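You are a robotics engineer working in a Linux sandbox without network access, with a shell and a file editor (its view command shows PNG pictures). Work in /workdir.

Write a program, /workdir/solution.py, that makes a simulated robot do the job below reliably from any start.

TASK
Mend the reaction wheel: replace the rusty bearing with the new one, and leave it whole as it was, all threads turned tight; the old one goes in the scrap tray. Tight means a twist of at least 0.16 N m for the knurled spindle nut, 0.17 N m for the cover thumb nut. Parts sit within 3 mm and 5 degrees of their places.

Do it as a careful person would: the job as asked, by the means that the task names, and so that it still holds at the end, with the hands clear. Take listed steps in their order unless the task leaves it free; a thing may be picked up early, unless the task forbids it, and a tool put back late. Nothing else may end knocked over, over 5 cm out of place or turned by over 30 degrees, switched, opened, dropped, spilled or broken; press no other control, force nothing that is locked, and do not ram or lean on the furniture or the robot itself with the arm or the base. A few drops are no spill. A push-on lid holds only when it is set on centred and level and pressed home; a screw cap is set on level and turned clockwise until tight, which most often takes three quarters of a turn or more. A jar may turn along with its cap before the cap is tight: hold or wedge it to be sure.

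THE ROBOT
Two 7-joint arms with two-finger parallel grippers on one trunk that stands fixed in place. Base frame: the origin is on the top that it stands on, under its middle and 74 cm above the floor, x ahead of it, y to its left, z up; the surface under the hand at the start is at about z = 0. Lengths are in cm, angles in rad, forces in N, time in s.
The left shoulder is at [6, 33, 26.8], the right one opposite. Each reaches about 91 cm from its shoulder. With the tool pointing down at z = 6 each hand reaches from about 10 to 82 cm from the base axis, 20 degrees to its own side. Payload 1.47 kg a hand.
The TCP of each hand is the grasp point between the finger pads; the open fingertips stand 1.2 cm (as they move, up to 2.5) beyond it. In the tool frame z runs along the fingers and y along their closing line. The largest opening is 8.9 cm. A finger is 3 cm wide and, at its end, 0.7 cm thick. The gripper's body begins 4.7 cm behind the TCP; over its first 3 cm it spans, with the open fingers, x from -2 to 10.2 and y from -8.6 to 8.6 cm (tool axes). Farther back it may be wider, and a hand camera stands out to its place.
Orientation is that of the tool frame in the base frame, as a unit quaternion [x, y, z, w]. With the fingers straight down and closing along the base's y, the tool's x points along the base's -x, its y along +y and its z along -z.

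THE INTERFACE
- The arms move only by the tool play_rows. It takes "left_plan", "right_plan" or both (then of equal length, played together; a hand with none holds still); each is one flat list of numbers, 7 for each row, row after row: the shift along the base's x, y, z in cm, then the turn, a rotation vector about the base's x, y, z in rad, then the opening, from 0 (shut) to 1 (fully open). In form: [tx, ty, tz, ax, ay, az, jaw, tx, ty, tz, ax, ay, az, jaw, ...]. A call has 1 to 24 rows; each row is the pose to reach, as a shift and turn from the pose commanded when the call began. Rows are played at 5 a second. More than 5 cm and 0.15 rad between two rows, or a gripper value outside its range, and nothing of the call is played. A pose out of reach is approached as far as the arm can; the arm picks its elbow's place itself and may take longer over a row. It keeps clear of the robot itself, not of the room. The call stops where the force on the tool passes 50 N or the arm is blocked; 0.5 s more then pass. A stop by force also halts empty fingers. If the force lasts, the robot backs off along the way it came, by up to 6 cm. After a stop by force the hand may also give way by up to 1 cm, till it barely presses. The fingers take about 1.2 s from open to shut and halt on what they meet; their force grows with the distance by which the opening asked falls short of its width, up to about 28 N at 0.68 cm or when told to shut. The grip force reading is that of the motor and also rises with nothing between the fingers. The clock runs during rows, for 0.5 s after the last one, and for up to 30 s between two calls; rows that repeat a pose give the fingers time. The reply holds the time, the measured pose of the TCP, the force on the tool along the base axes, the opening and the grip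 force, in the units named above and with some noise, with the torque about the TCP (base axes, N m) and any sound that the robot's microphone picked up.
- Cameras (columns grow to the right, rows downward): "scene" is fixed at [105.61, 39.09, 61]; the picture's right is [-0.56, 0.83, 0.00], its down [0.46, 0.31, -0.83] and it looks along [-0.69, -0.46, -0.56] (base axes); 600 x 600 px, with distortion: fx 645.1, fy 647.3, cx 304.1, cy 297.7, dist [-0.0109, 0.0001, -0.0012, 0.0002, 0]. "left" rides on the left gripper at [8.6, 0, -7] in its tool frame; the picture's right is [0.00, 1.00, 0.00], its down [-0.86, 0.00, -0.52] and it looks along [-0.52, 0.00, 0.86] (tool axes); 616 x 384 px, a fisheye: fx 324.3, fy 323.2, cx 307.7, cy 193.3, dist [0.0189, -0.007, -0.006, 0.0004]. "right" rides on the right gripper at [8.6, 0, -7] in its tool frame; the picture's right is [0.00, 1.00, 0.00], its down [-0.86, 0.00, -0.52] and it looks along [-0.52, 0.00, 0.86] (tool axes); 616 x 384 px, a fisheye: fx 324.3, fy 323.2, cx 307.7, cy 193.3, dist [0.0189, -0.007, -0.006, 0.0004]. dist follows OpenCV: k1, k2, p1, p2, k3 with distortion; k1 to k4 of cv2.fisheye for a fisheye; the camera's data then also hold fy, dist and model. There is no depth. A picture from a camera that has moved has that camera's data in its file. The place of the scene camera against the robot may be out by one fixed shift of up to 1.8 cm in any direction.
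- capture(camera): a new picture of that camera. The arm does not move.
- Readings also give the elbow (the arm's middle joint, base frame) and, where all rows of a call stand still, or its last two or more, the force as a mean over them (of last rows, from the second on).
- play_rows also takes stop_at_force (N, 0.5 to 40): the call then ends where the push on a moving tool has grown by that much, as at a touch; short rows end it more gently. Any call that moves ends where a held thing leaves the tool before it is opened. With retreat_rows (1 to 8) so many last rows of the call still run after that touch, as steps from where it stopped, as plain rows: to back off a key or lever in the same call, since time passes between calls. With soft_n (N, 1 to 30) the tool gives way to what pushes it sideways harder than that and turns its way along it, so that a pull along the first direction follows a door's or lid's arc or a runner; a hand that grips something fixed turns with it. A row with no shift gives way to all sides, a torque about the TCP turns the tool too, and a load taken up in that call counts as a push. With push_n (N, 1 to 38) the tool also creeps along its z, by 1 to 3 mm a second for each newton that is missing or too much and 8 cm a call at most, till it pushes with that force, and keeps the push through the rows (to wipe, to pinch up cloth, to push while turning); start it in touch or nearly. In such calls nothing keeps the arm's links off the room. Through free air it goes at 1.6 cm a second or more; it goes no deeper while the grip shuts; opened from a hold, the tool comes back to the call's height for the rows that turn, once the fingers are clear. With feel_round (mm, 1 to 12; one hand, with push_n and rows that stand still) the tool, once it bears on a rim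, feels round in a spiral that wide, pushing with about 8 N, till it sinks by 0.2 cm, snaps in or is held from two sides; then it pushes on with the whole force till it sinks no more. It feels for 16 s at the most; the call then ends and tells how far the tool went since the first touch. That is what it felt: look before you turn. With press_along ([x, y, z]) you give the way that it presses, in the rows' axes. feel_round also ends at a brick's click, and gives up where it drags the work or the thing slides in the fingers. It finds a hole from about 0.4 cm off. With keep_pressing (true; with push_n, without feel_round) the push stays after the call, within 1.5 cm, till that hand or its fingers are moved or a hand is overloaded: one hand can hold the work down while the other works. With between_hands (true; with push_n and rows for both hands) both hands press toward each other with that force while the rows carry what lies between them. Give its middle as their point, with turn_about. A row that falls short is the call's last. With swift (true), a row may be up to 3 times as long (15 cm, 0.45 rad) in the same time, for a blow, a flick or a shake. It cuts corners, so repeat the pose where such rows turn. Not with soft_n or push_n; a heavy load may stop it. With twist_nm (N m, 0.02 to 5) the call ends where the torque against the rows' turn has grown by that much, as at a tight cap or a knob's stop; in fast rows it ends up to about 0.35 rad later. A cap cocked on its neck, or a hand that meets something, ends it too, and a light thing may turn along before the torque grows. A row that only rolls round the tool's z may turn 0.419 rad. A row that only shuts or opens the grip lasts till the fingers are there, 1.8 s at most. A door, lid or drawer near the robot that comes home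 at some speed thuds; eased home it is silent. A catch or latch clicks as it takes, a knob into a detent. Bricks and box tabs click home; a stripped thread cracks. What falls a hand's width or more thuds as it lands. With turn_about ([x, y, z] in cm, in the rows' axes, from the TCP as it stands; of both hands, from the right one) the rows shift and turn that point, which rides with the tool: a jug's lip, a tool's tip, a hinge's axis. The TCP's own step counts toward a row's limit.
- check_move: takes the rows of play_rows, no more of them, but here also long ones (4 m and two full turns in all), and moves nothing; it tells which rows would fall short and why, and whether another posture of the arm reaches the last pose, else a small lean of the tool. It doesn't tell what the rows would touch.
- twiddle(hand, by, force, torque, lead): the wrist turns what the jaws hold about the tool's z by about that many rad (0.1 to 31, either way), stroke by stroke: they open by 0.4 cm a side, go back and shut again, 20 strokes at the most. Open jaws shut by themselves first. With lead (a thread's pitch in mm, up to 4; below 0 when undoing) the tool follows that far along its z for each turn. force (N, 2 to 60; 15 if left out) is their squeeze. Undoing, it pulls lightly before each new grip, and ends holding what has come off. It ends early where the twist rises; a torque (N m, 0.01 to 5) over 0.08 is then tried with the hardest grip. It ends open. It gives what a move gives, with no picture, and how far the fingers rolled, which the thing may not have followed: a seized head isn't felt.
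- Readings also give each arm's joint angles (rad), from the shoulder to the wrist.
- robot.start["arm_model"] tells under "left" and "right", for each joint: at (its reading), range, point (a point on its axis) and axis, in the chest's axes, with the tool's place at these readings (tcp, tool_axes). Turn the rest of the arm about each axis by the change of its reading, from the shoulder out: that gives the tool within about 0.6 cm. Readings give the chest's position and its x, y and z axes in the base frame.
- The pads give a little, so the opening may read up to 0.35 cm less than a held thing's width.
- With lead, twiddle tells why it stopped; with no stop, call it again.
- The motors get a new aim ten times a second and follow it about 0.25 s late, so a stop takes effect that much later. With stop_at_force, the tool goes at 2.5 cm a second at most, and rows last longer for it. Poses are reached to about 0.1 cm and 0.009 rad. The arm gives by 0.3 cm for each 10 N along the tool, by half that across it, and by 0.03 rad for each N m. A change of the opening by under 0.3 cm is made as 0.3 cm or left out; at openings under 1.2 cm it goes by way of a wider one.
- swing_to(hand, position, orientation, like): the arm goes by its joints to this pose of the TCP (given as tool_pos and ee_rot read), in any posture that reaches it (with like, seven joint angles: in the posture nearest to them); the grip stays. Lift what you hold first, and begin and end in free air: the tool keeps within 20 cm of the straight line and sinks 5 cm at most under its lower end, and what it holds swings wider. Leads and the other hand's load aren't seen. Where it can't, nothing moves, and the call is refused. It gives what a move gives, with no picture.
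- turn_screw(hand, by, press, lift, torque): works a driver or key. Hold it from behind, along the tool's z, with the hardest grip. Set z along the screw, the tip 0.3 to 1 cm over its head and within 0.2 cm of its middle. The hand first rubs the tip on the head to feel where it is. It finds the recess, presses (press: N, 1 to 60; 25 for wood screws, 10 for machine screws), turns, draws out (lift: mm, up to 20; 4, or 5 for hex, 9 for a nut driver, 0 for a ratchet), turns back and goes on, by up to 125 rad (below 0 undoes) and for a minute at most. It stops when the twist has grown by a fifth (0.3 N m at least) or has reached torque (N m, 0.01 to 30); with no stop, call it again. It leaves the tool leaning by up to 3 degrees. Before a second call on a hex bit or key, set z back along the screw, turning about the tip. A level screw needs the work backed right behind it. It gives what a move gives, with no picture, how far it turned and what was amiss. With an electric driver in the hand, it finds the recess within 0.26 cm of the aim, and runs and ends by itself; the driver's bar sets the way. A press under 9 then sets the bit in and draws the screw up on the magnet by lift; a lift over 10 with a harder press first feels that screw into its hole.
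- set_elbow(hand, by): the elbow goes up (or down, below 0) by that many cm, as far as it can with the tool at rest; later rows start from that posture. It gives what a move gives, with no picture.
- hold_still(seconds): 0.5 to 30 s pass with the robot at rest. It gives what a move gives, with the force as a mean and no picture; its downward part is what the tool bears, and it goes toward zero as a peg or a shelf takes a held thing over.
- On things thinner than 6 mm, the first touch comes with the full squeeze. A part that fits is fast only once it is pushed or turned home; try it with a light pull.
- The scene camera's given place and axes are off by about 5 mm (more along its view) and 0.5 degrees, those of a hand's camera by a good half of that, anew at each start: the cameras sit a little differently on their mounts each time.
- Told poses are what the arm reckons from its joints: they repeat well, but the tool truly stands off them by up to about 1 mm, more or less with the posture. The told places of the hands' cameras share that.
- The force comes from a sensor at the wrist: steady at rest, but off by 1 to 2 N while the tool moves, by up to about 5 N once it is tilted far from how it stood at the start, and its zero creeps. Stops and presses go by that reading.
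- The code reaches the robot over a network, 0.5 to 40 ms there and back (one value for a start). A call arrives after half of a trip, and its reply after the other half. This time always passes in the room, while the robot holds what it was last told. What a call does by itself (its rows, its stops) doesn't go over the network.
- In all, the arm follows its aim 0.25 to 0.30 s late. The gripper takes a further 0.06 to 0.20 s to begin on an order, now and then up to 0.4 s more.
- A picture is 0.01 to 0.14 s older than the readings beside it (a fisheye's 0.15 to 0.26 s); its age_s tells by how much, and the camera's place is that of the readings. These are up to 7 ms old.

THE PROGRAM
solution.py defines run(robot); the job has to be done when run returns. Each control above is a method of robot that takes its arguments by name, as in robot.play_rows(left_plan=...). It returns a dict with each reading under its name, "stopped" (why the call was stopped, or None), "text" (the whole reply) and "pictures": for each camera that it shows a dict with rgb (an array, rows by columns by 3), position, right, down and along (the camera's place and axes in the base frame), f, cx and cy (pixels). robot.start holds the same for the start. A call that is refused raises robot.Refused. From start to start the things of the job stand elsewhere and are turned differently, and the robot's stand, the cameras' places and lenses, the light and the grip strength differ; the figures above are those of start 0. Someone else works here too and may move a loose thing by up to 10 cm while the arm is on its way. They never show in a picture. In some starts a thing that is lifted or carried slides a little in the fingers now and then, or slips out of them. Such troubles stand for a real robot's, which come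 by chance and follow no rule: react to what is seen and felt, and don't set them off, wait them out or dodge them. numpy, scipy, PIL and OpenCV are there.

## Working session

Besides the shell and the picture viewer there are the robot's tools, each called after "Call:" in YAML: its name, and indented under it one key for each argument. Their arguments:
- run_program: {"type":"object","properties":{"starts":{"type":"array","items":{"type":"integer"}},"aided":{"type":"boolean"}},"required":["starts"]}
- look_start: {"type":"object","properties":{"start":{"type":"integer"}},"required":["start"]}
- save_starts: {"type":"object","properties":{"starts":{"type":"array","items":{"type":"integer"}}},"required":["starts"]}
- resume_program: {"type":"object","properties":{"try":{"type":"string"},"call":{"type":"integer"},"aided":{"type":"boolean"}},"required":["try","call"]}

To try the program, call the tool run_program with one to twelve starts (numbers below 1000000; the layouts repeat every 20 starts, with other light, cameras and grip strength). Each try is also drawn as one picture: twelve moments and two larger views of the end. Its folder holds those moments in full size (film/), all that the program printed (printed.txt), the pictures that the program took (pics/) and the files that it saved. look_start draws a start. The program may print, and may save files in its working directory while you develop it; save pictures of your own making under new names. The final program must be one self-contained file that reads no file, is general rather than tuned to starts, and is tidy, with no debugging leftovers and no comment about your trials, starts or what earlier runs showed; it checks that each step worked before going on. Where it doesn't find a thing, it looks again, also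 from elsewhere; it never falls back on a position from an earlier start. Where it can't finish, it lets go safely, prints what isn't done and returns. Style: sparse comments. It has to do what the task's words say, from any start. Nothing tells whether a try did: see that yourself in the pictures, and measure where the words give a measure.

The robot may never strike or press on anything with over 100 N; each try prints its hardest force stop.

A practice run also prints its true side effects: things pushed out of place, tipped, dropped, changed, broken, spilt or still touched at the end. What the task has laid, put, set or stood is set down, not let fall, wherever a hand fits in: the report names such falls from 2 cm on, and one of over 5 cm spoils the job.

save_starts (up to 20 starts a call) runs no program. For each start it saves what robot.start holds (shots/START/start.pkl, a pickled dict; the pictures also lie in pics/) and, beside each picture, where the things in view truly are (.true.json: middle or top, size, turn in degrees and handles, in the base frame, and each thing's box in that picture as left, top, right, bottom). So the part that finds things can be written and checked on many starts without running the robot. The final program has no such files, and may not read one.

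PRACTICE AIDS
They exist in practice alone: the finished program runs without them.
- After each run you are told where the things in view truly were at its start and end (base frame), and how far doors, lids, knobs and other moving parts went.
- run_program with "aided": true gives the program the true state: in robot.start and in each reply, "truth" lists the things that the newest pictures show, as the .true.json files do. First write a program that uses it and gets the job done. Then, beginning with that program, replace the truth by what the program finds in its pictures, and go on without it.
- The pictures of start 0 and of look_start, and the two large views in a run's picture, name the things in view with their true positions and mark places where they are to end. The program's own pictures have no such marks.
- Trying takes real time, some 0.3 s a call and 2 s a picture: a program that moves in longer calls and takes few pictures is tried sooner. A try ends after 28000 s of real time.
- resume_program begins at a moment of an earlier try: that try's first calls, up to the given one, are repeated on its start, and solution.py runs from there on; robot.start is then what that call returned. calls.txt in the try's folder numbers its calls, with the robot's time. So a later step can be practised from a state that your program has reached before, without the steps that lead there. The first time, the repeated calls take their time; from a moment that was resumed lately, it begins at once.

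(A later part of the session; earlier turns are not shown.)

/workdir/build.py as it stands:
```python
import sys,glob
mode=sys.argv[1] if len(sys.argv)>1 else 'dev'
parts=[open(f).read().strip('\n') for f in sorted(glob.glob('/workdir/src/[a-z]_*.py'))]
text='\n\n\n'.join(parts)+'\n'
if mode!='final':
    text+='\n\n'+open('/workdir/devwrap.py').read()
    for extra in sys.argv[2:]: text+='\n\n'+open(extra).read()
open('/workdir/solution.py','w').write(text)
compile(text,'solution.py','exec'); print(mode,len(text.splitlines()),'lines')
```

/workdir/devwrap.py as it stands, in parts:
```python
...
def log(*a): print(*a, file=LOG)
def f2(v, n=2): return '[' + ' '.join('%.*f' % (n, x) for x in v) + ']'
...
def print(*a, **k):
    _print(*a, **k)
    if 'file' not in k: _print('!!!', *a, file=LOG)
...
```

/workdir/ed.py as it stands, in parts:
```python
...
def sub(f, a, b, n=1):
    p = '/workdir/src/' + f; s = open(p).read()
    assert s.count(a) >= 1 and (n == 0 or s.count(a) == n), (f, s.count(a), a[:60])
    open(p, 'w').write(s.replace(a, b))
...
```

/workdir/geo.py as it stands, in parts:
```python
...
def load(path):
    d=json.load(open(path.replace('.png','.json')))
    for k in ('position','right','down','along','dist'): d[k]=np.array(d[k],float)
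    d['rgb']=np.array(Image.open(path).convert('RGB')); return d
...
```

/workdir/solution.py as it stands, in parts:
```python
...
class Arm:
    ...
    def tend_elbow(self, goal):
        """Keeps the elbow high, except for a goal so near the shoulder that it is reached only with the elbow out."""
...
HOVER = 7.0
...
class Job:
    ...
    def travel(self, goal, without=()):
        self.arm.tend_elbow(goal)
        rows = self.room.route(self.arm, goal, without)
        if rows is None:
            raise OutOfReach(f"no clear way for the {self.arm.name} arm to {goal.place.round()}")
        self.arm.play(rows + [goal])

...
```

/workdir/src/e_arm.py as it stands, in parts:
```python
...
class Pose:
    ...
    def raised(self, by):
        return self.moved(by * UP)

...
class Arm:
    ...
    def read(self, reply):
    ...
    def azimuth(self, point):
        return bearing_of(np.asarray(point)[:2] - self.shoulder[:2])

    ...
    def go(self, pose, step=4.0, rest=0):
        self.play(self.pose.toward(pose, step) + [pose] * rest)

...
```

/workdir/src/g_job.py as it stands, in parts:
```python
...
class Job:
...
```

Call:
resume_program:
  try: "064_start527"
  call: 59

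```text
start 527: the program ran to its end; ended at 94 s after 23 calls; force stops 0; side effects: none; picture: runs/070_start527/film.png
truly, at the start (base frame, cm): new bearing middle [20.0, -13.2, 0.7], turned -2.0 degrees; domed wheel cover middle [8.7, -10.5, 6.9], turned 90.0 degrees; cover thumb nut middle [8.7, -17.3, 6.6], turned 90.0 degrees; cover thumb nut middle [8.7, -3.7, 6.6], turned 90.0 degrees; scrap top [11.4, 12.7, 0.4], turned -145.0 degrees
truly, at the end (base frame, cm): new bearing middle [20.0, -13.2, 0.7], turned -2.0 degrees; domed wheel cover middle [8.7, -10.5, 6.9], turned 90.0 degrees; cover thumb nut middle [8.7, -17.3, 6.6], turned 90.0 degrees; cover thumb nut middle [8.7, -3.7, 6.6], turned 90.0 degrees; scrap top [11.4, 12.7, 0.4], turned -145.0 degrees; leaflet middle [-19.1, -4.0, 13.3], turned 83.0 degrees; scrap tray middle [11.4, 12.7, 1.3], turned -145.0 degrees
```

```bash
cd /workdir && cp cand_063.py solution.py; cat runs/070_start527/log.txt | grep -v "^[0-9]" | cut -c1-200
```

```text
start [  8.77 -17.41  12.54] 1.4022831004804535 1.394953425167909 [ -6.29 -57.39  38.7 ] [1.16 -1.33 0.29 3.16 0.30 1.31 -0.25]
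roll 0.0 [ -6.29 -57.39  38.7 ] [1.16 -1.33 0.29 3.16 0.30 1.31 -0.25]
set -15 [  8.78 -17.4   12.57] [ -8.41 -56.49  38.01] [1.09 -1.35 0.38 3.15 0.38 1.34 -0.31]
roll -0.4 [-10.29 -55.6   37.2 ] [1.03 -1.37 0.46 3.14 0.46 1.37 0.03]
set -15 [  8.74 -17.39  12.53] [-10.29 -55.6   37.2 ] [1.03 -1.37 0.46 3.14 0.46 1.37 0.03]
roll -0.8 [-10.01 -55.71  37.5 ] [1.04 -1.36 0.44 3.14 0.44 1.36 0.44]
set -15 [  8.73 -17.39  12.56] [ 29.19 -51.21  22.7 ] [2.33 -1.82 -0.91 3.06 -0.92 1.87 1.67]
GOOD
set 25 [  8.73 -17.38  12.56] [  6.8  -59.9   39.39] [1.56 -1.31 -0.21 3.16 -0.21 1.29 0.97]
roll 0.4 [ 14.2  -59.79  36.89] [1.78 -1.38 -0.48 3.14 -0.48 1.38 -0.02]
set -15 [  8.73 -17.38  12.52] [ 29.61 -50.41  21.72] [2.36 -1.85 -0.92 3.06 -0.94 1.90 0.50]
GOOD
set 25 [  8.73 -17.4   12.56] [  7.62 -60.1   39.01] [1.59 -1.32 -0.24 3.16 -0.24 1.30 -0.20]
roll 0.8 [  9.9  -60.11  38.4 ] [1.65 -1.34 -0.33 3.15 -0.33 1.32 -0.54]
set -15 [  8.74 -17.37  12.54] [ 29.   -51.52  22.98] [2.32 -1.81 -0.90 3.07 -0.92 1.85 0.06]
GOOD
set 25 [  8.78 -17.36  12.56] [  8.89 -60.08  38.83] [1.62 -1.32 -0.29 3.16 -0.29 1.31 -0.57]
roll 1.2 [ 11.1  -60.11  37.99] [1.69 -1.35 -0.37 3.15 -0.38 1.34 -0.90]
set -15 [  8.73 -17.41  12.59] [ 28.98 -51.5   23.02] [2.32 -1.81 -0.90 3.07 -0.92 1.85 -0.33]
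GOOD
set 25 [  8.76 -17.39  12.56] [  8.79 -60.11  38.81] [1.62 -1.32 -0.28 3.16 -0.29 1.31 -0.97]
END calls 6 real 19 cpu 0
```

```bash
cd /workdir && cat > x_el2.py <<'E'
def real_run(robot):
    job = Job(robot)
    arm = job.arm = job.main = job.arms[1]
    arm.opening = arm.width
    J = lambda: f2(robot._r.hold_still(seconds=0.5)['right_joint angles'])
    def el(by):
        o = robot._r.set_elbow(hand='right', by=by); arm.read(o)
        log('set', by, arm.place, arm.elbow, f2(o['right_joint angles']))
    here = arm.pose
    log('start', arm.place, here.heading, arm.azimuth(arm.place), arm.elbow, J())
    el(-15)
    for z in (1.5, 3, 5, 8):
        arm.go(here.raised(z), rest=1)
        log('up', z, arm.elbow, J())
        el(23.8 - arm.elbow[2])
        arm.go(here, rest=1)
        log('back', arm.elbow, J())
        if arm.swivel < 0:
            log('GOOD', z)
            break
    el(23.8 - arm.elbow[2])
E
python3 build.py dev x_el2.py
```

```text
dev 2384 lines
```

Call:
resume_program:
  try: "064_start527"
  call: 59

```text
start 527: the program ran to its end; ended at 72 s after 8 calls; force stops 0; side effects: none; picture: runs/071_start527/film.png
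truly, at the start (base frame, cm): new bearing middle [20.0, -13.2, 0.7], turned -2.0 degrees; domed wheel cover middle [8.7, -10.5, 6.9], turned 90.0 degrees; cover thumb nut middle [8.7, -17.3, 6.6], turned 90.0 degrees; cover thumb nut middle [8.7, -3.7, 6.6], turned 90.0 degrees; scrap top [11.4, 12.7, 0.4], turned -145.0 degrees
truly, at the end (base frame, cm): new bearing middle [20.0, -13.2, 0.7], turned -2.0 degrees; domed wheel cover middle [8.7, -10.5, 6.9], turned 90.0 degrees; cover thumb nut middle [8.7, -17.3, 6.6], turned 90.0 degrees; cover thumb nut middle [8.7, -3.7, 6.6], turned 90.0 degrees; scrap top [11.4, 12.7, 0.4], turned -145.0 degrees; leaflet middle [-19.1, -4.0, 13.3], turned 83.0 degrees; scrap tray middle [11.4, 12.7, 1.3], turned -145.0 degrees
```

Call:
resume_program:
  try: "064_start527"
  call: 84

```text
start 527: the program ran to its end; ended at 76 s after 8 calls; force stops 0; side effects: none; picture: runs/072_start527/film.png
truly, at the start (base frame, cm): new bearing middle [20.0, -13.2, 0.7], turned -2.0 degrees; domed wheel cover middle [8.7, -10.5, 6.9], turned 90.0 degrees; cover thumb nut middle [8.7, -17.3, 6.6], turned 90.0 degrees; cover thumb nut middle [8.7, -3.7, 6.6], turned 90.0 degrees; scrap top [11.4, 12.7, 0.4], turned -145.0 degrees
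truly, at the end (base frame, cm): new bearing middle [20.0, -13.2, 0.7], turned -2.0 degrees; domed wheel cover middle [8.7, -10.5, 6.9], turned 90.0 degrees; cover thumb nut middle [8.7, -17.3, 6.6], turned 90.0 degrees; cover thumb nut middle [8.7, -3.7, 6.6], turned 90.0 degrees; scrap top [11.4, 12.7, 0.4], turned -145.0 degrees; leaflet middle [-19.1, -4.0, 13.3], turned 83.0 degrees; scrap tray middle [11.4, 12.7, 1.3], turned -145.0 degrees
```

```bash
cd /workdir && cp cand_063.py solution.py; for r in 071 072; do cat runs/${r}_start527/log.txt | grep -v "^[0-9]" | cut -c1-200; done; python3 - <<'E'
import pickle,glob
s=pickle.load(open(glob.glob('/workdir/shots/*/start.pkl')[0],'rb'))
for j in s['arm_model']['right']['joints'] if 'joints' in s['arm_model']['right'] else [s['arm_model']['right']]: print(j)
E
```

```text
start [  8.77 -17.41  12.54] 1.4022831004804535 1.394953425167909 [ -6.29 -57.39  38.7 ] [1.16 -1.33 0.29 3.16 0.30 1.31 -0.25]
set -15 [  8.78 -17.39  12.57] [ -8.52 -56.4   38.01] [1.09 -1.35 0.38 3.15 0.38 1.34 -0.32]
up 1.5 [ -8.89 -56.3   37.9 ] [1.07 -1.36 0.36 3.11 0.36 1.39 -0.32]
set -14.099999999999998 [  8.75 -17.34  14.04] [ 29.8  -50.7   23.78] [2.37 -1.79 -0.83 3.03 -0.85 1.86 0.88]
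back [ 28.3  -52.62  24.5 ] [2.28 -1.76 -0.88 3.07 -0.89 1.80 0.83]
GOOD 1.5
set -0.6999999999999993 [  8.75 -17.38  12.55] [ 28.3  -52.62  24.5 ] [2.28 -1.76 -0.88 3.07 -0.89 1.80 0.83]
END calls 2 real 5 cpu 0
start [  8.76 -17.36  12.54] 2.646296829944463 1.396124127786657 [ -2.49 -58.49  39.6 ] [1.28 -1.30 0.15 3.16 0.15 1.28 -1.37]
set -15 [  8.76 -17.35  12.57] [ -8.52 -56.4   38.11] [1.09 -1.34 0.39 3.15 0.39 1.34 -1.56]
up 1.5 [ -9.19 -56.1   37.8 ] [1.06 -1.36 0.37 3.11 0.37 1.39 -1.57]
set -13.999999999999996 [  8.77 -17.36  14.  ] [ 29.7  -50.9   23.98] [2.36 -1.78 -0.83 3.03 -0.85 1.86 -0.37]
back [ 28.6  -52.12  24.  ] [2.30 -1.78 -0.89 3.07 -0.90 1.83 -0.40]
GOOD 1.5
set -0.1999999999999993 [  8.79 -17.37  12.58] [ 28.6  -52.12  24.  ] [2.30 -1.78 -0.89 3.07 -0.90 1.83 -0.40]
END calls 2 real 5 cpu 0
{'at': [0.66672, -0.11659, 0.0637, 1.90468, 0.00716, 1.35333, -2.41257], 'range': [[-3.05433, 3.05433], [-2.02458, 2.05949], [-3.05433, 3.05433], [-0.05236, 3.15905], [-3.05433, 3.05433], [-1.65806, 3.10669], [-3.05433, 3.05433]], 'point': [[6.0, -33.0, 0.0], [6.0, -33.0, 0.0], [3.32, -35.11, 29.1], [7.2, -31.63, 29.71], [33.37, -8.21, 29.89], [33.37, -8.21, 29.89], [39.04, -3.15, 20.19]], 'axis': [[0.0, 0.0, 1.0], [-0.6185, 0.7858, 0.0], [-0.0915, -0.072, 0.9932], [-0.6669, 0.7451, -0.0074], [0.7286, 0.6501, -0.2157], [-0.6658, 0.7461, -0.0004], [0.0003, -0.0002, -1.0]], 'slides': [False, False, False, False, False, False, False], 'tcp': [39.04, -3.15, 5.21], 'tool_axes': [[-1.0, 0.0004, -0.0003], [0.0004, 1.0, -0.0002], [0.0003, -0.0002, -1.0]]}
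```

```bash
cd /workdir && grep -n "tend_elbow" -B4 -A6 src/g_job.py | sed -n 1,120p; sed -n 705,852p src/g_job.py
```

```text
25-        shot.screen = self.room.leaflet
26-        return shot
27-
28-    def travel(self, goal, without=()):
29:        self.arm.tend_elbow(goal)
30-        rows = self.room.route(self.arm, goal, without)
31-        if rows is None:
32-            raise OutOfReach(f"no clear way for the {self.arm.name} arm to {goal.place.round()}")
33-        self.arm.play(rows + [goal])
34-
35-    def use(self, arm):
--
670-        low, high = self.free_rolls(arm, site, width)
671-        options = [(abs(h - (low + high) / 2), arm, Pose(site, h)) for h in np.linspace(low, high, 9)]
672-        middle = self.best_pose(options, width, ["wheel", STAND_BAR])
673-        self.travel(middle.raised(4.0), [nut])
674:        arm.tend_elbow(middle)
675-        low, high = self.free_rolls(arm, site, width, arm.roll - arm.roll_for(middle))
676-        ends = []
677-        for end, spare in ((low, -0.25), (high, 0.25)):
678-            followed = (h for h in np.linspace(end, middle.heading, 9)[:-1]
679-                        if arm.can_follow([middle] + middle.toward(middle.rolled_to(h + spare), swing=0.3)))
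680-            ends.append(next(followed, middle.heading))
    def unscrew(self, nut):
        arm = self.arm
        self.open_hand(nut.width + 1.2)
        low, high = self.over_thread(nut, nut.place[2] + nut.grip)
        arm.play([arm.pose] + arm.pose.toward(arm.pose.rolled_to(low), swing=0.4))
        self.come_down(Pose(nut.place + nut.grip * UP, low), nut, nut.width)
        free_force = arm.pause()
        for _ in range(math.ceil(80 / (high - low))):
            rows = [arm.pose] + self.stroke(nut, high)
            held = self.held_down(rows, free_force)
            self.check_grip(nut, nut.width)
            nut.place = at(nut.seat, min(rows[-1].place[2] - nut.grip, nut.start_z))
            if (not held or nut.place[2] >= nut.start_z) and not arm.feel_to(arm.pose.place[2] + 0.8, 5, 0.2):
                nut.place = at(nut.seat, arm.place[2] - nut.grip)
                arm.load = Load(nut).note(arm, nut.place, nut.axes)
                return self.lift(nut)
            free_force = self.roll_back(nut, low)
        raise Trouble(f"the {nut.name} does not come off")

    def feel_for_hole(self, force):
        arm = self.arm
        arm.play([arm.pose] * 2, push_n=force, feel_round=4)

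    def underside(self):
        return (self.arm.place + self.arm.axes @ self.arm.load.offset)[2]

    def start_thread(self, nut):
        """Sets the held nut on its thread and turns it until it has caught. Returns the stroke's headings."""
        arm, load = self.arm, self.arm.load
        low, high = self.over_thread(nut, nut.entry_z + load.offset[2] - 1.0)
        arm.play(arm.pose.toward(arm.pose.rolled_to(high), swing=0.13) + [arm.pose.rolled_to(high)] * 2)
        self.confirm_load()
        for attempt in range(2):
            arm.settle(load.pose_for(at(nut.seat, nut.entry_z + 0.4), high))
            arm.feel_to(nut.start_z + load.offset[2] - 0.4, 3, 0.13)
            if attempt or self.underside() > nut.start_z + 0.3:
                self.feel_for_hole(6)
            if self.underside() < nut.start_z + 0.3:
                pose = Pose(arm.pose.place, arm.pose.heading)
                arm.play([pose] + pose.toward(pose.rolled_to(low), swing=0.3), push_n=4, twist_nm=0.12)
                depth = self.underside()
                arm.go(arm.pose.raised(0.15))
                if arm.feel_to(arm.pose.place[2] + 0.8, 5, 0.12) and self.underside() < depth + 0.35:
                    nut.place, nut.seated, arm.load = at(nut.seat, min(depth, nut.start_z)), True, None
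                    return low, high
            arm.go(arm.pose.at_height(nut.entry_z + load.offset[2] + 0.9), 0.7)
            arm.play(arm.pose.toward(Pose(arm.pose.place, high), swing=0.13))
        self.put_aside(nut)
        raise Trouble(f"the {nut.name} does not catch its thread")

    def screw_on(self, nut):
        arm = self.arm
        if arm.load:
            low, high = self.start_thread(nut)
        else:
            self.open_hand(nut.width + 1.2)
            low, high = self.over_thread(nut, nut.place[2] + nut.grip)
            self.come_down(Pose(at(nut.seat, nut.place[2] + nut.grip), arm.pose.heading), nut, nut.width)
        down = nut.place[2] < nut.seat_z + 0.05
        for _ in range(math.ceil(80 / (high - low))):
            if down and self.tighten(nut, low, high):
                nut.place = nut.seat
                return self.let_go(1.2)
            self.roll_back(nut, high)
            arm.play([arm.pose] * 2, [0, 0])
            self.check_grip(nut, nut.width)
            down = arm.play(self.stroke(nut, low), twist_nm=0.1)
            nut.place = at(nut.seat, max(nut.place[2] - nut.pitch * (high - arm.pose.heading) / (2 * PI), nut.seat_z))
        raise Trouble(f"the {nut.name} does not get tight")

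    def tighten(self, nut, low, high):
        """Turns with the hardest grip until the nut stands still under more twist than is asked for."""
        for i, twist in enumerate(TIGHT_TWISTS):
            start = min((low + high) / 2 + 0.35, high) - 0.17 * (i % 3)
            self.roll_back(nut, start)
            if self.arm.twist(min(0.7, start - low), twist, nut.pitch):
                return True
        return False

    # Putting the wheel together

    def confirm_load(self):
        """Before an insertion: a part that sits badly in the fingers is laid down to be taken afresh."""
        load = self.arm.load
        load.part.unseen = 0 if self.check_load() else load.part.unseen + 1
        if load.part.unseen == 1 or load.askew:
            self.put_aside(load.part)
            raise Trouble(f"the {load.part.name} shifted in the fingers")

    def slide_on(self, part):
        arm, load = self.arm, self.arm.load
        azimuth, above = arm.azimuth(part.seat), at(part.seat, part.entry_z + 2.0)
        headings = azimuth + np.arange(-2.1, 2.2, 0.3)
        if part.keyed:
            headings = headings_along(ray(load.heading_for(self.room.wheel_yaw)), azimuth)
        pose = self.best_pose([(0, arm, load.pose_for(part.seat, h)) for h in headings], part.width + 1.2, ["wheel"])
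        self.travel(load.pose_for(above, pose.heading))
        self.confirm_load()
        heading = pose.heading + part.keyed * wrap(load.heading_for(self.room.wheel_yaw) - pose.heading, PI)
        for _ in range(2):
            arm.go(load.pose_for(at(part.seat, part.entry_z + 1.2), heading))
            arm.settle(load.pose_for(at(part.seat, part.entry_z + 0.4), heading))
            for _ in range(4):
                arm.feel_to(arm.pose.place[2] - self.underside() + part.seat_z - 0.5, 4, 0.2)
                if self.underside() < part.seat_z + 0.3:
                    part.place, part.axes, part.seated = part.seat, about_z(self.room.wheel_yaw), True
                    return self.let_go(1.2)
                self.feel_for_hole(7)
            part.place = at(part.seat, self.underside())
            self.lift(part)
            self.confirm_load()
        self.put_aside(part)
        raise Trouble(f"the {part.name} does not go down")

    def check_seat(self, part):
        """Measures the part's height on its axis."""
        above = part.seat_z + part.grip + HOVER + 2
        for again in (False, True):
            shots = self.views_over(part.seat, above, (-1.2, 1.2), 66) if again else [self.look()]
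            play, reaches = (0.25, (5, 4, 3, 2, 1.5)) if len(shots) > 1 else (0.06, (3, 2, 1.5))
            fits = [Fit(shots, part.shape, part.seat + z * UP, part.axes, [play, play, 0.2, 0, 0, 0], reaches)
                    for z in np.arange(0, part.entry_z - part.seat_z + 0.3, 0.3) if shots]
            fit = with_ears(shots, part, max((f for f in fits if f.support > 0.35), default=None,
                                             key=lambda f: f.support - 0.03 * f.place[2]))
            if fit and abs(fit.place[2] - part.seat_z) < 0.25 and part.on_axis(fit, self.room.wheel_yaw):
                return
        if fit:
            part.place, part.axes = at(part.seat, fit.place[2]), fit.axes
            self.put_aside(part)
        else:
            self.lost.add(part)
        raise Trouble(f"the {part.name} does not sit right")

    def put_on(self, part):
        if part in self.lost and not self.arm.load:
            self.search(part)
        if not part.seated:
            self.hold_well(part, self.main)
        self.use(self.main)
        if part.pitch:
            self.screw_on(part)
        elif self.arm.load:
            self.slide_on(part)
        self.check_seat(part)

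    # The whole job

    def back_off(self):
```

```bash
cd /workdir && cat > e41.py <<'E'
from ed import *
sub('g_job', '''        self.travel(middle.raised(4.0), [nut])
        arm.tend_elbow(middle)
''', '''        self.travel(middle.raised(HOVER), [nut])
        arm.tend_elbow(middle)
        arm.go(middle.raised(4.0), rest=1)
''')
E
sed -n 1,20p ed.py; python3 e41.py; python3 build.py final; diff solution.py cand_063.py; cp solution.py cand_073.py
```

```text
import re
def sub(f, a, b, n=1):
    p = '/workdir/src/' + f; s = open(p).read()
    assert s.count(a) >= 1 and (n == 0 or s.count(a) == n), (f, s.count(a), a[:60])
    open(p, 'w').write(s.replace(a, b))
def redef(f, name, text, cls=None):
    """replace a def (method or function) by name"""
    p = '/workdir/src/' + f; s = open(p).read()
    start = s.index('class ' + cls) if cls else 0
    m = re.compile(r'^( *)(?:@\w+\n *)?def %s\(' % name, re.M).search(s, start); assert m, name
    ind = m.group(1)
    e = re.compile(r'\n\n+(?= {0,%d}\S)' % len(ind)).search(s, m.end())
    end = e.start() if e else len(s.rstrip('\n'))
    text = text.strip('\n')
    s = s[:m.start()] + text + s[end:] if text else s[:m.start()] + (s[e.end():] if e else '')
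    open(p, 'w').write(s)
final 2260 lines
Traceback (most recent call last):
  File "/workdir/e41.py", line 2, in <module>
    sub('g_job', '''        self.travel(middle.raised(4.0), [nut])
    ~~~^^^^^^^^^^^^^^^^^^^^^^^^^^^^^^^^^^^^^^^^^^^^^^^^^^^^^^^^^^^
            arm.tend_elbow(middle)
            ^^^^^^^^^^^^^^^^^^^^^^
    ...<2 lines>...
            arm.go(middle.raised(4.0), rest=1)
            ^^^^^^^^^^^^^^^^^^^^^^^^^^^^^^^^^^
    ''')
    ^^^^
  File "/workdir/ed.py", line 3, in sub
    p = '/workdir/src/' + f; s = open(p).read()
                                 ~~~~^^^
FileNotFoundError: [Errno 2] No such file or directory: '/workdir/src/g_job'
```

```bash
cd /workdir && sed -i "s/sub('g_job',/sub('g_job.py',/" e41.py && python3 e41.py && python3 build.py final; diff solution.py cand_063.py; cp solution.py cand_073.py
```

```text
final 2261 lines
2013c2013
<         self.travel(middle.raised(HOVER), [nut])
---
>         self.travel(middle.raised(4.0), [nut])
2015d2014
<         arm.go(middle.raised(4.0), rest=1)
```

Call:
run_program:
  starts: [547,567,587,530,531,532,533,534,535,536,537,538]

```text
start 547: the program ran to its end; ended at 1238 s after 684 calls; force stops 0; side effects: none; picture: runs/073_start547/film.png
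truly, at the start (base frame, cm): new bearing middle [20.0, -13.2, 0.7], turned -2.0 degrees; domed wheel cover middle [8.7, -10.5, 6.9], turned 90.0 degrees; cover thumb nut middle [8.7, -17.3, 6.6], turned 90.0 degrees; cover thumb nut middle [8.7, -3.7, 6.6], turned 90.0 degrees; scrap top [11.4, 12.7, 0.4], turned -145.0 degrees; scrap tray middle [11.4, 12.7, 1.3], turned -145.0 degrees
truly, at the end (base frame, cm): new bearing middle [8.7, -10.5, 3.7], turned 44.0 degrees; domed wheel cover middle [8.6, -10.4, 6.9], turned 90.0 degrees; cover thumb nut middle [8.7, -17.3, 6.6], turned -115.0 degrees; cover thumb nut middle [8.7, -3.7, 6.6], turned 116.0 degrees; rusty bearing middle [11.3, 12.8, 1.1], turned 159.0 degrees; scrap top [11.4, 12.7, 0.4], turned -145.0 degrees
The wheel is mended and the rusty bearing lies in the tray.

start 567: the program ran to its end; ended at 1338 s after 755 calls; force stops 0; side effects: none; picture: runs/073_start567/film.png
truly, at the start (base frame, cm): new bearing middle [20.0, -13.2, 0.7], turned -2.0 degrees; domed wheel cover middle [8.7, -10.5, 6.9], turned 90.0 degrees; cover thumb nut middle [8.7, -17.3, 6.6], turned 90.0 degrees; cover thumb nut middle [8.7, -3.7, 6.6], turned 90.0 degrees; scrap top [11.4, 12.7, 0.4], turned -145.0 degrees
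truly, at the end (base frame, cm): domed wheel cover middle [8.7, -10.6, 6.9], turned 90.0 degrees; cover thumb nut middle [8.7, -17.3, 6.6], turned -130.0 degrees; cover thumb nut middle [8.7, -3.7, 6.6], turned 115.0 degrees; rusty bearing middle [11.5, 12.5, 1.1], turned 85.0 degrees; scrap top [11.4, 12.7, 0.4], turned -145.0 degrees
the fingers missed the flywheel
The wheel is mended and the rusty bearing lies in the tray.

start 587: the program ran to its end; ended at 1239 s after 693 calls; force stops 0; side effects: none; picture: runs/073_start587/film.png
truly, at the start (base frame, cm): new bearing middle [20.0, -13.2, 0.7], turned -2.0 degrees; domed wheel cover middle [8.7, -10.5, 6.9], turned 90.0 degrees; cover thumb nut middle [8.7, -17.3, 6.6], turned 90.0 degrees; cover thumb nut middle [8.7, -3.7, 6.6], turned 90.0 degrees; scrap top [11.4, 12.7, 0.4], turned -145.0 degrees; scrap tray middle [11.4, 12.7, 1.3], turned -145.0 degrees
truly, at the end (base frame, cm): new bearing middle [8.7, -10.5, 3.7], turned 44.0 degrees; domed wheel cover middle [8.7, -10.4, 6.9], turned 90.0 degrees; cover thumb nut middle [8.7, -17.3, 6.6], turned -142.0 degrees; cover thumb nut middle [8.7, -3.7, 6.6], turned 102.0 degrees; rusty bearing middle [11.3, 12.8, 1.1], turned 159.0 degrees; scrap top [11.4, 12.7, 0.4], turned -145.0 degrees
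The wheel is mended and the rusty bearing lies in the tray.

start 530: the program ran to its end; ended at 1103 s after 590 calls; force stops 0; side effects: none; picture: runs/073_start530/film.png
truly, at the start (base frame, cm): new bearing middle [28.5, 40.4, 0.7], turned 24.0 degrees; domed wheel cover middle [21.3, 10.5, 6.9], turned -90.0 degrees; cover thumb nut middle [21.3, 17.3, 6.6], turned -90.0 degrees; cover thumb nut middle [21.3, 3.7, 6.6], turned -90.0 degrees; scrap top [19.1, -22.6, 0.4], turned -78.0 degrees; leaflet middle [48.3, 5.5, 13.3], turned -81.0 degrees
truly, at the end (base frame, cm): domed wheel cover middle [21.3, 10.4, 6.9], turned -90.0 degrees; cover thumb nut middle [21.3, 17.3, 6.6], turned 17.0 degrees; cover thumb nut middle [21.3, 3.7, 6.6], turned 29.0 degrees; rusty bearing middle [19.3, -22.5, 1.1], turned -160.0 degrees; scrap top [19.1, -22.6, 0.4], turned -78.0 degrees
the fingers missed the spindle nut
The wheel is mended and the rusty bearing lies in the tray.

start 531: the program ran to its end; ended at 1054 s after 561 calls; force stops 0; side effects: none; picture: runs/073_start531/film.png
truly, at the start (base frame, cm): new bearing middle [39.8, 27.7, 0.7], turned -130.0 degrees; domed wheel cover middle [29.6, 20.6, 6.9], turned -135.0 degrees; cover thumb nut middle [34.4, 25.5, 6.6], turned -135.0 degrees; cover thumb nut middle [24.7, 15.8, 6.6], turned -135.0 degrees; scrap top [17.3, 6.1, 0.4], turned -81.0 degrees; leaflet middle [44.3, 0.5, 13.3], turned -131.0 degrees; scrap tray middle [17.3, 6.1, 1.3], turned -81.0 degrees; wiring chart middle [70.1, -19.9, 13.3], turned 45.0 degrees
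truly, at the end (base frame, cm): domed wheel cover middle [29.6, 20.5, 6.9], turned -135.0 degrees; cover thumb nut middle [34.4, 25.5, 6.6], turned -42.0 degrees; cover thumb nut middle [24.7, 15.8, 6.6], turned -31.0 degrees; rusty bearing middle [17.5, 6.2, 1.1], turned -104.0 degrees; scrap top [17.3, 6.1, 0.4], turned -81.0 degrees
The wheel is mended and the rusty bearing lies in the tray.

start 532: the program ran to its end; ended at 1002 s after 507 calls; force stops 0; side effects: none; picture: runs/073_start532/film.png
truly, at the start (base frame, cm): new bearing middle [61.8, 9.1, 0.7], turned 6.0 degrees; domed wheel cover middle [45.5, 3.7, 6.9], turned -180.0 degrees; cover thumb nut middle [52.3, 3.7, 6.6], turned -180.0 degrees; cover thumb nut middle [38.7, 3.7, 6.6], turned -180.0 degrees; scrap top [18.4, -8.5, 0.4], turned -159.0 degrees; leaflet middle [55.3, -16.4, 13.3], turned 178.0 degrees; scrap tray middle [18.4, -8.5, 1.3], turned -159.0 degrees; wiring chart middle [45.5, -53.6, 13.3], turned 0.0 degrees
truly, at the end (base frame, cm): domed wheel cover middle [45.6, 3.7, 6.9], turned -180.0 degrees; cover thumb nut middle [52.3, 3.7, 6.6], turned -64.0 degrees; cover thumb nut middle [38.7, 3.7, 6.6], turned -80.0 degrees; rusty bearing middle [18.5, -8.5, 1.1], turned 143.0 degrees; scrap top [18.4, -8.5, 0.4], turned -159.0 degrees; wiring chart middle [45.5, -53.6, 13.3], turned 0.0 degrees
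The wheel is mended and the rusty bearing lies in the tray.

start 533: the program ran to its end; ended at 1032 s after 558 calls; force stops 0; side effects: none; picture: runs/073_start533/film.png
truly, at the start (base frame, cm): new bearing middle [29.6, 21.5, 0.7], turned -69.0 degrees; domed wheel cover middle [22.5, 13.6, 6.9], turned -135.0 degrees; cover thumb nut middle [27.3, 18.4, 6.6], turned -135.0 degrees; cover thumb nut middle [17.7, 8.8, 6.6], turned -135.0 degrees; scrap top [9.7, -17.4, 0.4], turned -150.0 degrees; leaflet middle [44.7, -3.1, 13.3], turned -146.0 degrees
truly, at the end (base frame, cm): domed wheel cover middle [22.6, 13.5, 6.9], turned -135.0 degrees; cover thumb nut middle [27.3, 18.4, 6.6], turned -10.0 degrees; cover thumb nut middle [17.7, 8.8, 6.6], turned 0.0 degrees; rusty bearing middle [9.7, -17.4, 1.1], turned -94.0 degrees; scrap top [9.7, -17.4, 0.4], turned -150.0 degrees
The wheel is mended and the rusty bearing lies in the tray.

start 534: the program ran to its end; ended at 1031 s after 538 calls; force stops 0; side effects: none; picture: runs/073_start534/film.png
truly, at the start (base frame, cm): new bearing middle [70.8, -1.6, 0.7], turned 91.0 degrees; domed wheel cover middle [55.5, 3.7, 6.9], turned -180.0 degrees; cover thumb nut middle [62.3, 3.7, 6.6], turned -180.0 degrees; cover thumb nut middle [48.7, 3.7, 6.6], turned -180.0 degrees; scrap top [37.8, 7.5, 0.4], turned 148.0 degrees; leaflet middle [62.5, -18.3, 13.3], turned 174.0 degrees; scrap tray middle [37.8, 7.5, 1.3], turned 148.0 degrees
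truly, at the end (base frame, cm): domed wheel cover middle [55.5, 3.6, 6.9], turned -180.0 degrees; cover thumb nut middle [62.3, 3.7, 6.6], turned -78.0 degrees; cover thumb nut middle [48.7, 3.7, 6.6], turned -69.0 degrees; rusty bearing middle [37.6, 7.4, 1.1], turned 104.0 degrees; scrap top [37.8, 7.5, 0.4], turned 148.0 degrees; wiring chart middle [55.5, -53.6, 13.3], turned 0.0 degrees
The wheel is mended and the rusty bearing lies in the tray.

start 535: the program ran to its end; ended at 944 s after 499 calls; force stops 0; side effects: none; picture: runs/073_start535/film.png
truly, at the start (base frame, cm): new bearing middle [36.5, 14.8, 0.7], turned 29.0 degrees; domed wheel cover middle [45.5, 3.7, 6.9], turned -180.0 degrees; cover thumb nut middle [52.3, 3.7, 6.6], turned -180.0 degrees; cover thumb nut middle [38.7, 3.7, 6.6], turned -180.0 degrees; scrap top [23.2, 9.9, 0.4], turned 160.0 degrees; leaflet middle [55.4, -15.0, 13.3], turned -180.0 degrees; scrap tray middle [23.2, 9.9, 1.3], turned 160.0 degrees
truly, at the end (base frame, cm): domed wheel cover middle [45.5, 3.8, 6.9], turned -180.0 degrees; cover thumb nut middle [52.3, 3.7, 6.6], turned -74.0 degrees; cover thumb nut middle [38.7, 3.7, 6.6], turned -70.0 degrees; rusty bearing middle [23.0, 10.0, 1.1], turned 112.0 degrees; scrap top [23.2, 9.9, 0.4], turned 160.0 degrees; wiring chart middle [45.5, -53.6, 13.3], turned 0.0 degrees
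The wheel is mended and the rusty bearing lies in the tray.

start 536: the program ran to its end; ended at 1056 s after 585 calls; force stops 0; side effects: none; picture: runs/073_start536/film.png
truly, at the start (base frame, cm): new bearing middle [43.5, 29.0, 0.7], turned -34.0 degrees; domed wheel cover middle [29.6, 13.6, 6.9], turned -135.0 degrees; cover thumb nut middle [34.4, 18.4, 6.6], turned -135.0 degrees; cover thumb nut middle [24.7, 8.8, 6.6], turned -135.0 degrees; scrap top [21.0, -0.3, 0.4], turned 109.0 degrees; leaflet middle [45.9, -5.0, 13.3], turned -130.0 degrees; scrap tray middle [21.0, -0.3, 1.3], turned 109.0 degrees
truly, at the end (base frame, cm): domed wheel cover middle [29.6, 13.6, 6.9], turned -135.0 degrees; cover thumb nut middle [34.4, 18.4, 6.6], turned -34.0 degrees; cover thumb nut middle [24.7, 8.8, 6.6], turned -28.0 degrees; rusty bearing middle [21.4, -0.2, 1.1], turned -75.0 degrees; scrap top [21.0, -0.3, 0.4], turned 109.0 degrees
the flywheel slipped out of the fingers
the fingers missed the cover
The wheel is mended and the rusty bearing lies in the tray.

start 537: the program ran to its end; ended at 1031 s after 531 calls; force stops 0; side effects: none; picture: runs/073_start537/film.png
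truly, at the start (base frame, cm): new bearing middle [38.5, 14.3, 0.7], turned -36.0 degrees; domed wheel cover middle [29.6, 20.6, 6.9], turned -135.0 degrees; cover thumb nut middle [34.4, 25.5, 6.6], turned -135.0 degrees; cover thumb nut middle [24.7, 15.8, 6.6], turned -135.0 degrees; scrap top [13.7, 8.2, 0.4], turned -180.0 degrees; leaflet middle [51.2, 4.6, 13.3], turned -133.0 degrees; scrap tray middle [13.7, 8.2, 1.3], turned -180.0 degrees
truly, at the end (base frame, cm): domed wheel cover middle [29.7, 20.6, 6.9], turned -135.0 degrees; cover thumb nut middle [34.4, 25.5, 6.6], turned -32.0 degrees; cover thumb nut middle [24.7, 15.8, 6.6], turned -53.0 degrees; rusty bearing middle [13.8, 8.3, 1.1], turned 165.0 degrees; scrap top [13.7, 8.2, 0.4], turned -180.0 degrees
The wheel is mended and the rusty bearing lies in the tray.

start 538: the program ran to its end; ended at 955 s after 507 calls; force stops 0; side effects: none; picture: runs/073_start538/film.png
truly, at the start (base frame, cm): new bearing middle [69.0, 6.2, 0.7], turned 26.0 degrees; domed wheel cover middle [55.5, 3.7, 6.9], turned -180.0 degrees; cover thumb nut middle [62.3, 3.7, 6.6], turned -180.0 degrees; cover thumb nut middle [48.7, 3.7, 6.6], turned -180.0 degrees; scrap top [28.3, -6.3, 0.4], turned 152.0 degrees; scrap tray middle [28.3, -6.3, 1.3], turned 152.0 degrees; leaflet middle [64.2, -21.3, 13.3], turned -170.0 degrees
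truly, at the end (base frame, cm): domed wheel cover middle [55.5, 3.8, 6.9], turned -180.0 degrees; cover thumb nut middle [62.3, 3.7, 6.6], turned -80.0 degrees; cover thumb nut middle [48.7, 3.7, 6.6], turned -79.0 degrees; rusty bearing middle [28.3, -6.2, 1.1], turned 99.0 degrees; scrap top [28.3, -6.3, 0.4], turned 152.0 degrees; wiring chart middle [55.5, -53.6, 13.3], turned 0.0 degrees
The wheel is mended and the rusty bearing lies in the tray.
```

```bash
cd /workdir && cat mont.py | head -30; ls runs/073_start567/film; ls runs/073_start567/pics | head -5; ls runs/073_start567/pics | wc -l; grep -n "def pick" -A48 src/g_job.py | head -120
```

```text
import sys,glob
from PIL import Image, ImageDraw
def mont(files,out,cols=2,scale=1.0,crop=None):
    ims=[Image.open(f).convert('RGB') for f in files]
    if crop: ims=[i.crop(crop) for i in ims]
    ims=[i.resize((int(i.width*scale),int(i.height*scale)),Image.LANCZOS) for i in ims]
    w=max(i.width for i in ims);h=max(i.height for i in ims)
    W=Image.new('RGB',(w*cols,h*((len(ims)+cols-1)//cols)))
    for k,i in enumerate(ims):
        W.paste(i,((k%cols)*w,(k//cols)*h)); ImageDraw.Draw(W).text(((k%cols)*w+3,(k//cols)*h+3),files[k].split('/')[-1],fill=(255,255,0))
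    W.save(out)
if __name__=='__main__':
    import argparse
    p=argparse.ArgumentParser();p.add_argument('files',nargs='+');p.add_argument('-c',type=int,default=2);p.add_argument('-s',type=float,default=1.0);p.add_argument('-o',default='v/a.png');p.add_argument('--crop',default=None)
    a=p.parse_args(); mont(a.files,a.o,a.c,a.s,tuple(map(int,a.crop.split(','))) if a.crop else None)
00_0s.png
01_33s.png
02_85s.png
03_134s.png
04_215s.png
05_300s.png
06_469s.png
07_642s.png
08_795s.png
09_941s.png
10_1157s.png
11_1338s.png
000_left.json
000_left.png
000_right.json
000_right.png
000_scene.json
114
366:    def pick_up(self, part, arms):
367-        for _ in range(4):
368-            pose, width, opening = self.plan_grip(part, arms)
369-            self.travel(pose.raised(HOVER))
370-            if not part.standing:
371-                break
372-            self.open_hand(max(opening, 7.0))
373-            believed, ears = at(part.place, 0), bearing_of(part.axes[:, 0])
374-            shots = [self.look()]
375-            if not (self.sight(part, shots, believed, 1.5) or self.sight(part, shots, believed, 13)):
376-                self.search(part)
377-                continue
378-            part.place = at(part.place, 0)
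379-            swing = wrap(bearing_of(part.axes[:, 0]) - ears, PI) * part.keyed
380-            if gap(part.place, believed) < 1.2 and abs(swing) < 0.15:
381-                pose = Pose(part.place + about_z(swing) @ (pose.place - believed), pose.heading + swing, pose.lean)
382-                break
383-        else:
384-            raise Trouble(f"the {part.name} does not stay where it is seen")
385-        self.open_hand(opening)
386-        self.come_down(pose, part, width)
387-        self.close_on(part, width)
388-        self.lift(part)
389-
390-    def come_down(self, pose, part, width):
391-        """Brings the open fingers down round a part. Where they stop a little short, they centre it and go on."""
392-        arm, z = self.arm, pose.place[2]
393-        arm.settle(pose.raised(2.8 if part.tilt < 0.1 else 3.8), 0.06)
394-        if not arm.feel_to(z, 7, 0.45):
395-            return
396-        if arm.pose.place[2] < z + 0.6 and not part.seated:
397-            arm.play([arm.pose] * 2, [0, width + 0.3])
398-            arm.feel_to(z, 5)
399-            return
400-        arm.feel_to(arm.pose.place[2] + 3, 20, 0.5)
401-        if not part.seated:
402-            self.lost.add(part)
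403-            self.failed_grips.append(pose)
404-        raise Trouble(f"the fingers met something at the {part.name}")
405-
406-    def check_grip(self, part, width):
407-        if not -0.35 < self.arm.width - width < (0.35 if part.large else 0.2):
408-            self.open_hand(max(self.arm.width, width) + 0.6)
409-            self.lost.add(part)
410-            raise Trouble(f"the fingers missed the {part.name}")
411-
412-    def close_on(self, part, width):
413-        arm, free_force = self.arm, self.arm.force
414-        arm.play([arm.pose] * 2, [0, 0])
```

View /workdir/runs/073_start567/film.png

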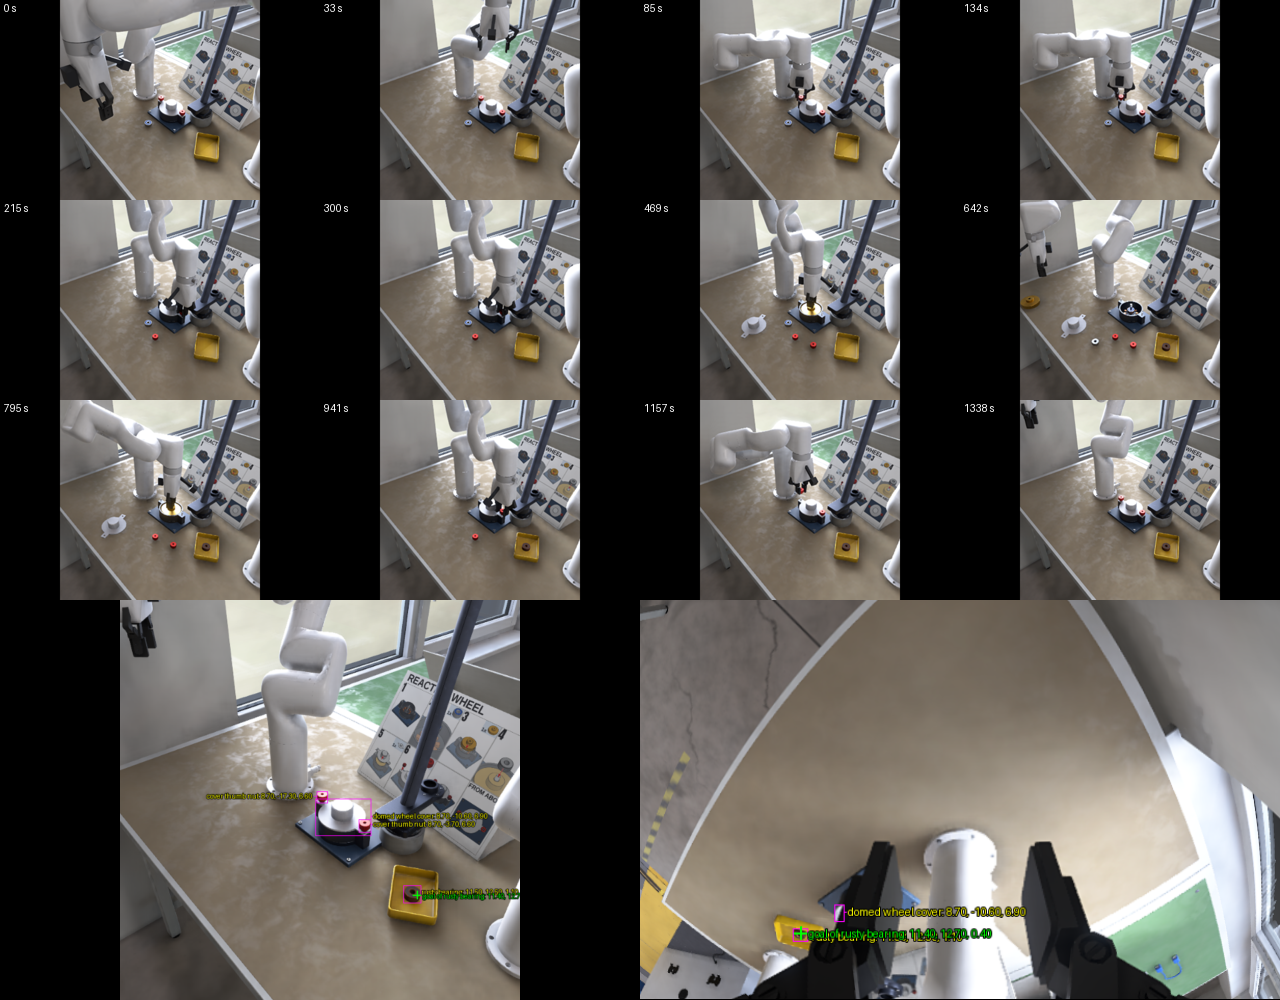

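```bash
cd /workdir && for s in 567 530 536; do echo == $s; python3 - <<E
import re,json,glob
L=[l.split() for l in open('runs/073_start$s/calls.txt')]
caps=[(int(l[0]),float(l[1])) for l in L if l[3]=='capture']
pics=sorted(p for p in glob.glob('runs/073_start$s/pics/*.json') if not p.split('/')[-1].startswith('000'))
out=[]
for (n,t),p in zip(caps,pics):
    d=json.load(open(p)); out.append('%s:%d:%ds(%d,%d,%d)'%(p.split('/')[-1][:5],n,t,*d['position']))
print(' '.join(out[16:]))
E
done
```

```text
== 567
120_r:97:163s(27,2,13) 128_r:104:171s(27,2,16) 228_r:191:361s(24,11,13) 235_r:198:370s(24,11,17) 250_r:212:386s(39,-19,13) 258_r:219:394s(39,-19,18) 303_r:260:498s(36,-1,13) 310_r:267:506s(36,-1,16) 327_r:283:527s(38,-50,14) 334_r:290:535s(38,-50,18) 363_l:318:561s(16,5,19) 373_l:328:573s(16,5,17) 383_r:337:587s(28,-13,16) 394_r:348:599s(14,-4,18) 402_r:355:611s(14,-4,19) 408_r:361:618s(38,-50,18) 422_r:375:640s(24,-52,25) 427_r:379:643s(38,-50,24) 431_r:383:646s(32,-38,24) 435_r:387:652s(42,-42,20) 439_r:391:655s(47,-54,20) 443_r:395:658s(34,-57,20) 449_r:401:666s(47,-54,18) 464_r:415:682s(12,-2,20) 474_r:425:701s(12,-2,21) 480_r:431:707s(37,-2,16) 497_r:447:725s(4,-3,20) 560_r:507:867s(13,-3,22) 566_r:513:872s(39,-19,17) 576_r:523:886s(8,-2,18) 584_r:530:894s(8,-2,22) 590_r:536:900s(24,11,16) 606_r:552:917s(17,-3,19) 726_r:668:1135s(16,-6,22) 732_r:674:1141s(27,2,17) 752_r:693:1163s(1,-22,19) 796_r:735:1300s(8,-8,22) 812_r:751:1331s(16,-6,22)
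== 530
109_l:89:146s(24,-14,13) 117_l:96:155s(24,-14,16) 158_l:130:244s(34,-13,13) 166_l:137:253s(34,-13,16) 182_l:152:274s(52,42,13) 190_l:159:283s(52,42,16) 230_l:194:377s(26,-21,13) 238_l:201:386s(26,-21,16) 253_l:215:405s(26,57,14) 260_l:222:414s(26,57,18) 280_r:241:441s(29,-21,18) 291_r:251:452s(29,-21,15) 299_l:259:463s(36,43,16) 304_l:264:468s(23,47,24) 308_l:268:471s(36,43,24) 313_l:272:475s(28,31,24) 317_l:276:482s(30,32,16) 321_l:280:485s(36,43,16) 325_l:284:488s(24,48,16) 332_l:290:500s(36,43,16) 344_l:302:514s(25,3,19) 354_l:311:527s(26,3,19) 360_l:317:534s(26,57,18) 370_l:327:547s(25,3,20) 379_l:335:559s(25,3,21) 386_l:342:568s(20,-17,16) 400_l:355:587s(19,-13,24) 404_l:359:591s(31,-20,24) 408_l:363:594s(33,-7,24) 412_l:367:603s(44,-6,16) 416_l:371:607s(42,-19,16) 420_l:375:610s(30,-16,16) 427_l:381:619s(29,-13,16) 441_l:395:639s(21,19,19) 476_l:427:736s(27,4,22) 482_l:433:742s(52,42,16) 492_l:443:758s(21,1,18) 499_l:450:767s(21,1,22) 506_l:456:772s(34,-13,16) 520_l:470:790s(19,25,19) 559_l:506:905s(27,11,22) 565_l:512:910s(24,-14,16) 582_l:529:930s(21,12,19) 623_l:568:1048s(27,-2,22) 643_l:587:1097s(27,12,22)
== 536
113_l:93:147s(42,31,13) 121_l:100:156s(42,31,17) 161_l:133:243s(52,18,13) 168_l:140:252s(52,18,17) 184_l:154:269s(38,49,13) 191_l:161:278s(38,49,17) 229_l:194:367s(49,39,13) 237_l:201:375s(49,39,16) 257_l:220:399s(35,12,25) 261_l:224:402s(49,16,24) 265_l:228:406s(41,28,25) 269_l:232:412s(37,23,26) 273_l:236:415s(41,11,26) 277_l:240:419s(28,9,26) 292_l:254:437s(65,26,14) 300_l:261:446s(65,26,18) 315_l:276:463s(31,0,19) 326_l:286:475s(29,2,17) 332_l:292:482s(50,23,16) 344_l:303:494s(36,7,19) 356_l:315:515s(36,8,19) 363_l:321:521s(65,26,18) 375_l:333:534s(36,8,20) 383_l:341:547s(36,8,21) 390_l:347:553s(49,39,16) 404_l:361:570s(27,21,19) 441_l:395:679s(36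,7,23) 448_l:401:685s(38,49,17) 460_l:413:706s(24,51,25) 464_l:417:709s(38,49,25) 468_l:421:713s(32,37,25) 473_l:425:719s(40,38,20) 477_l:429:722s(46,49,20) 481_l:433:726s(33,53,20) 487_l:439:735s(45,50,17) 496_l:448:747s(35,19,18) 504_l:455:756s(35,19,22) 510_l:461:762s(52,18,16) 524_l:475:779s(30,26,19) 562_l:510:888s(42,15,22) 568_l:516:893s(42,30,17) 583_l:531:912s(23,17,19) 618_l:564:1008s(31,3,22) 637_l:582:1050s(42,15,22)
```

```bash
cd /workdir && python3 mont.py runs/073_start567/pics/{334,408,427}_right.png runs/073_start530/pics/{238,386,404}_left.png runs/073_start536/pics/{191,448,464}_left.png -c 3 -s 0.8 -o v/miss.png
```

```text
(no output)
```

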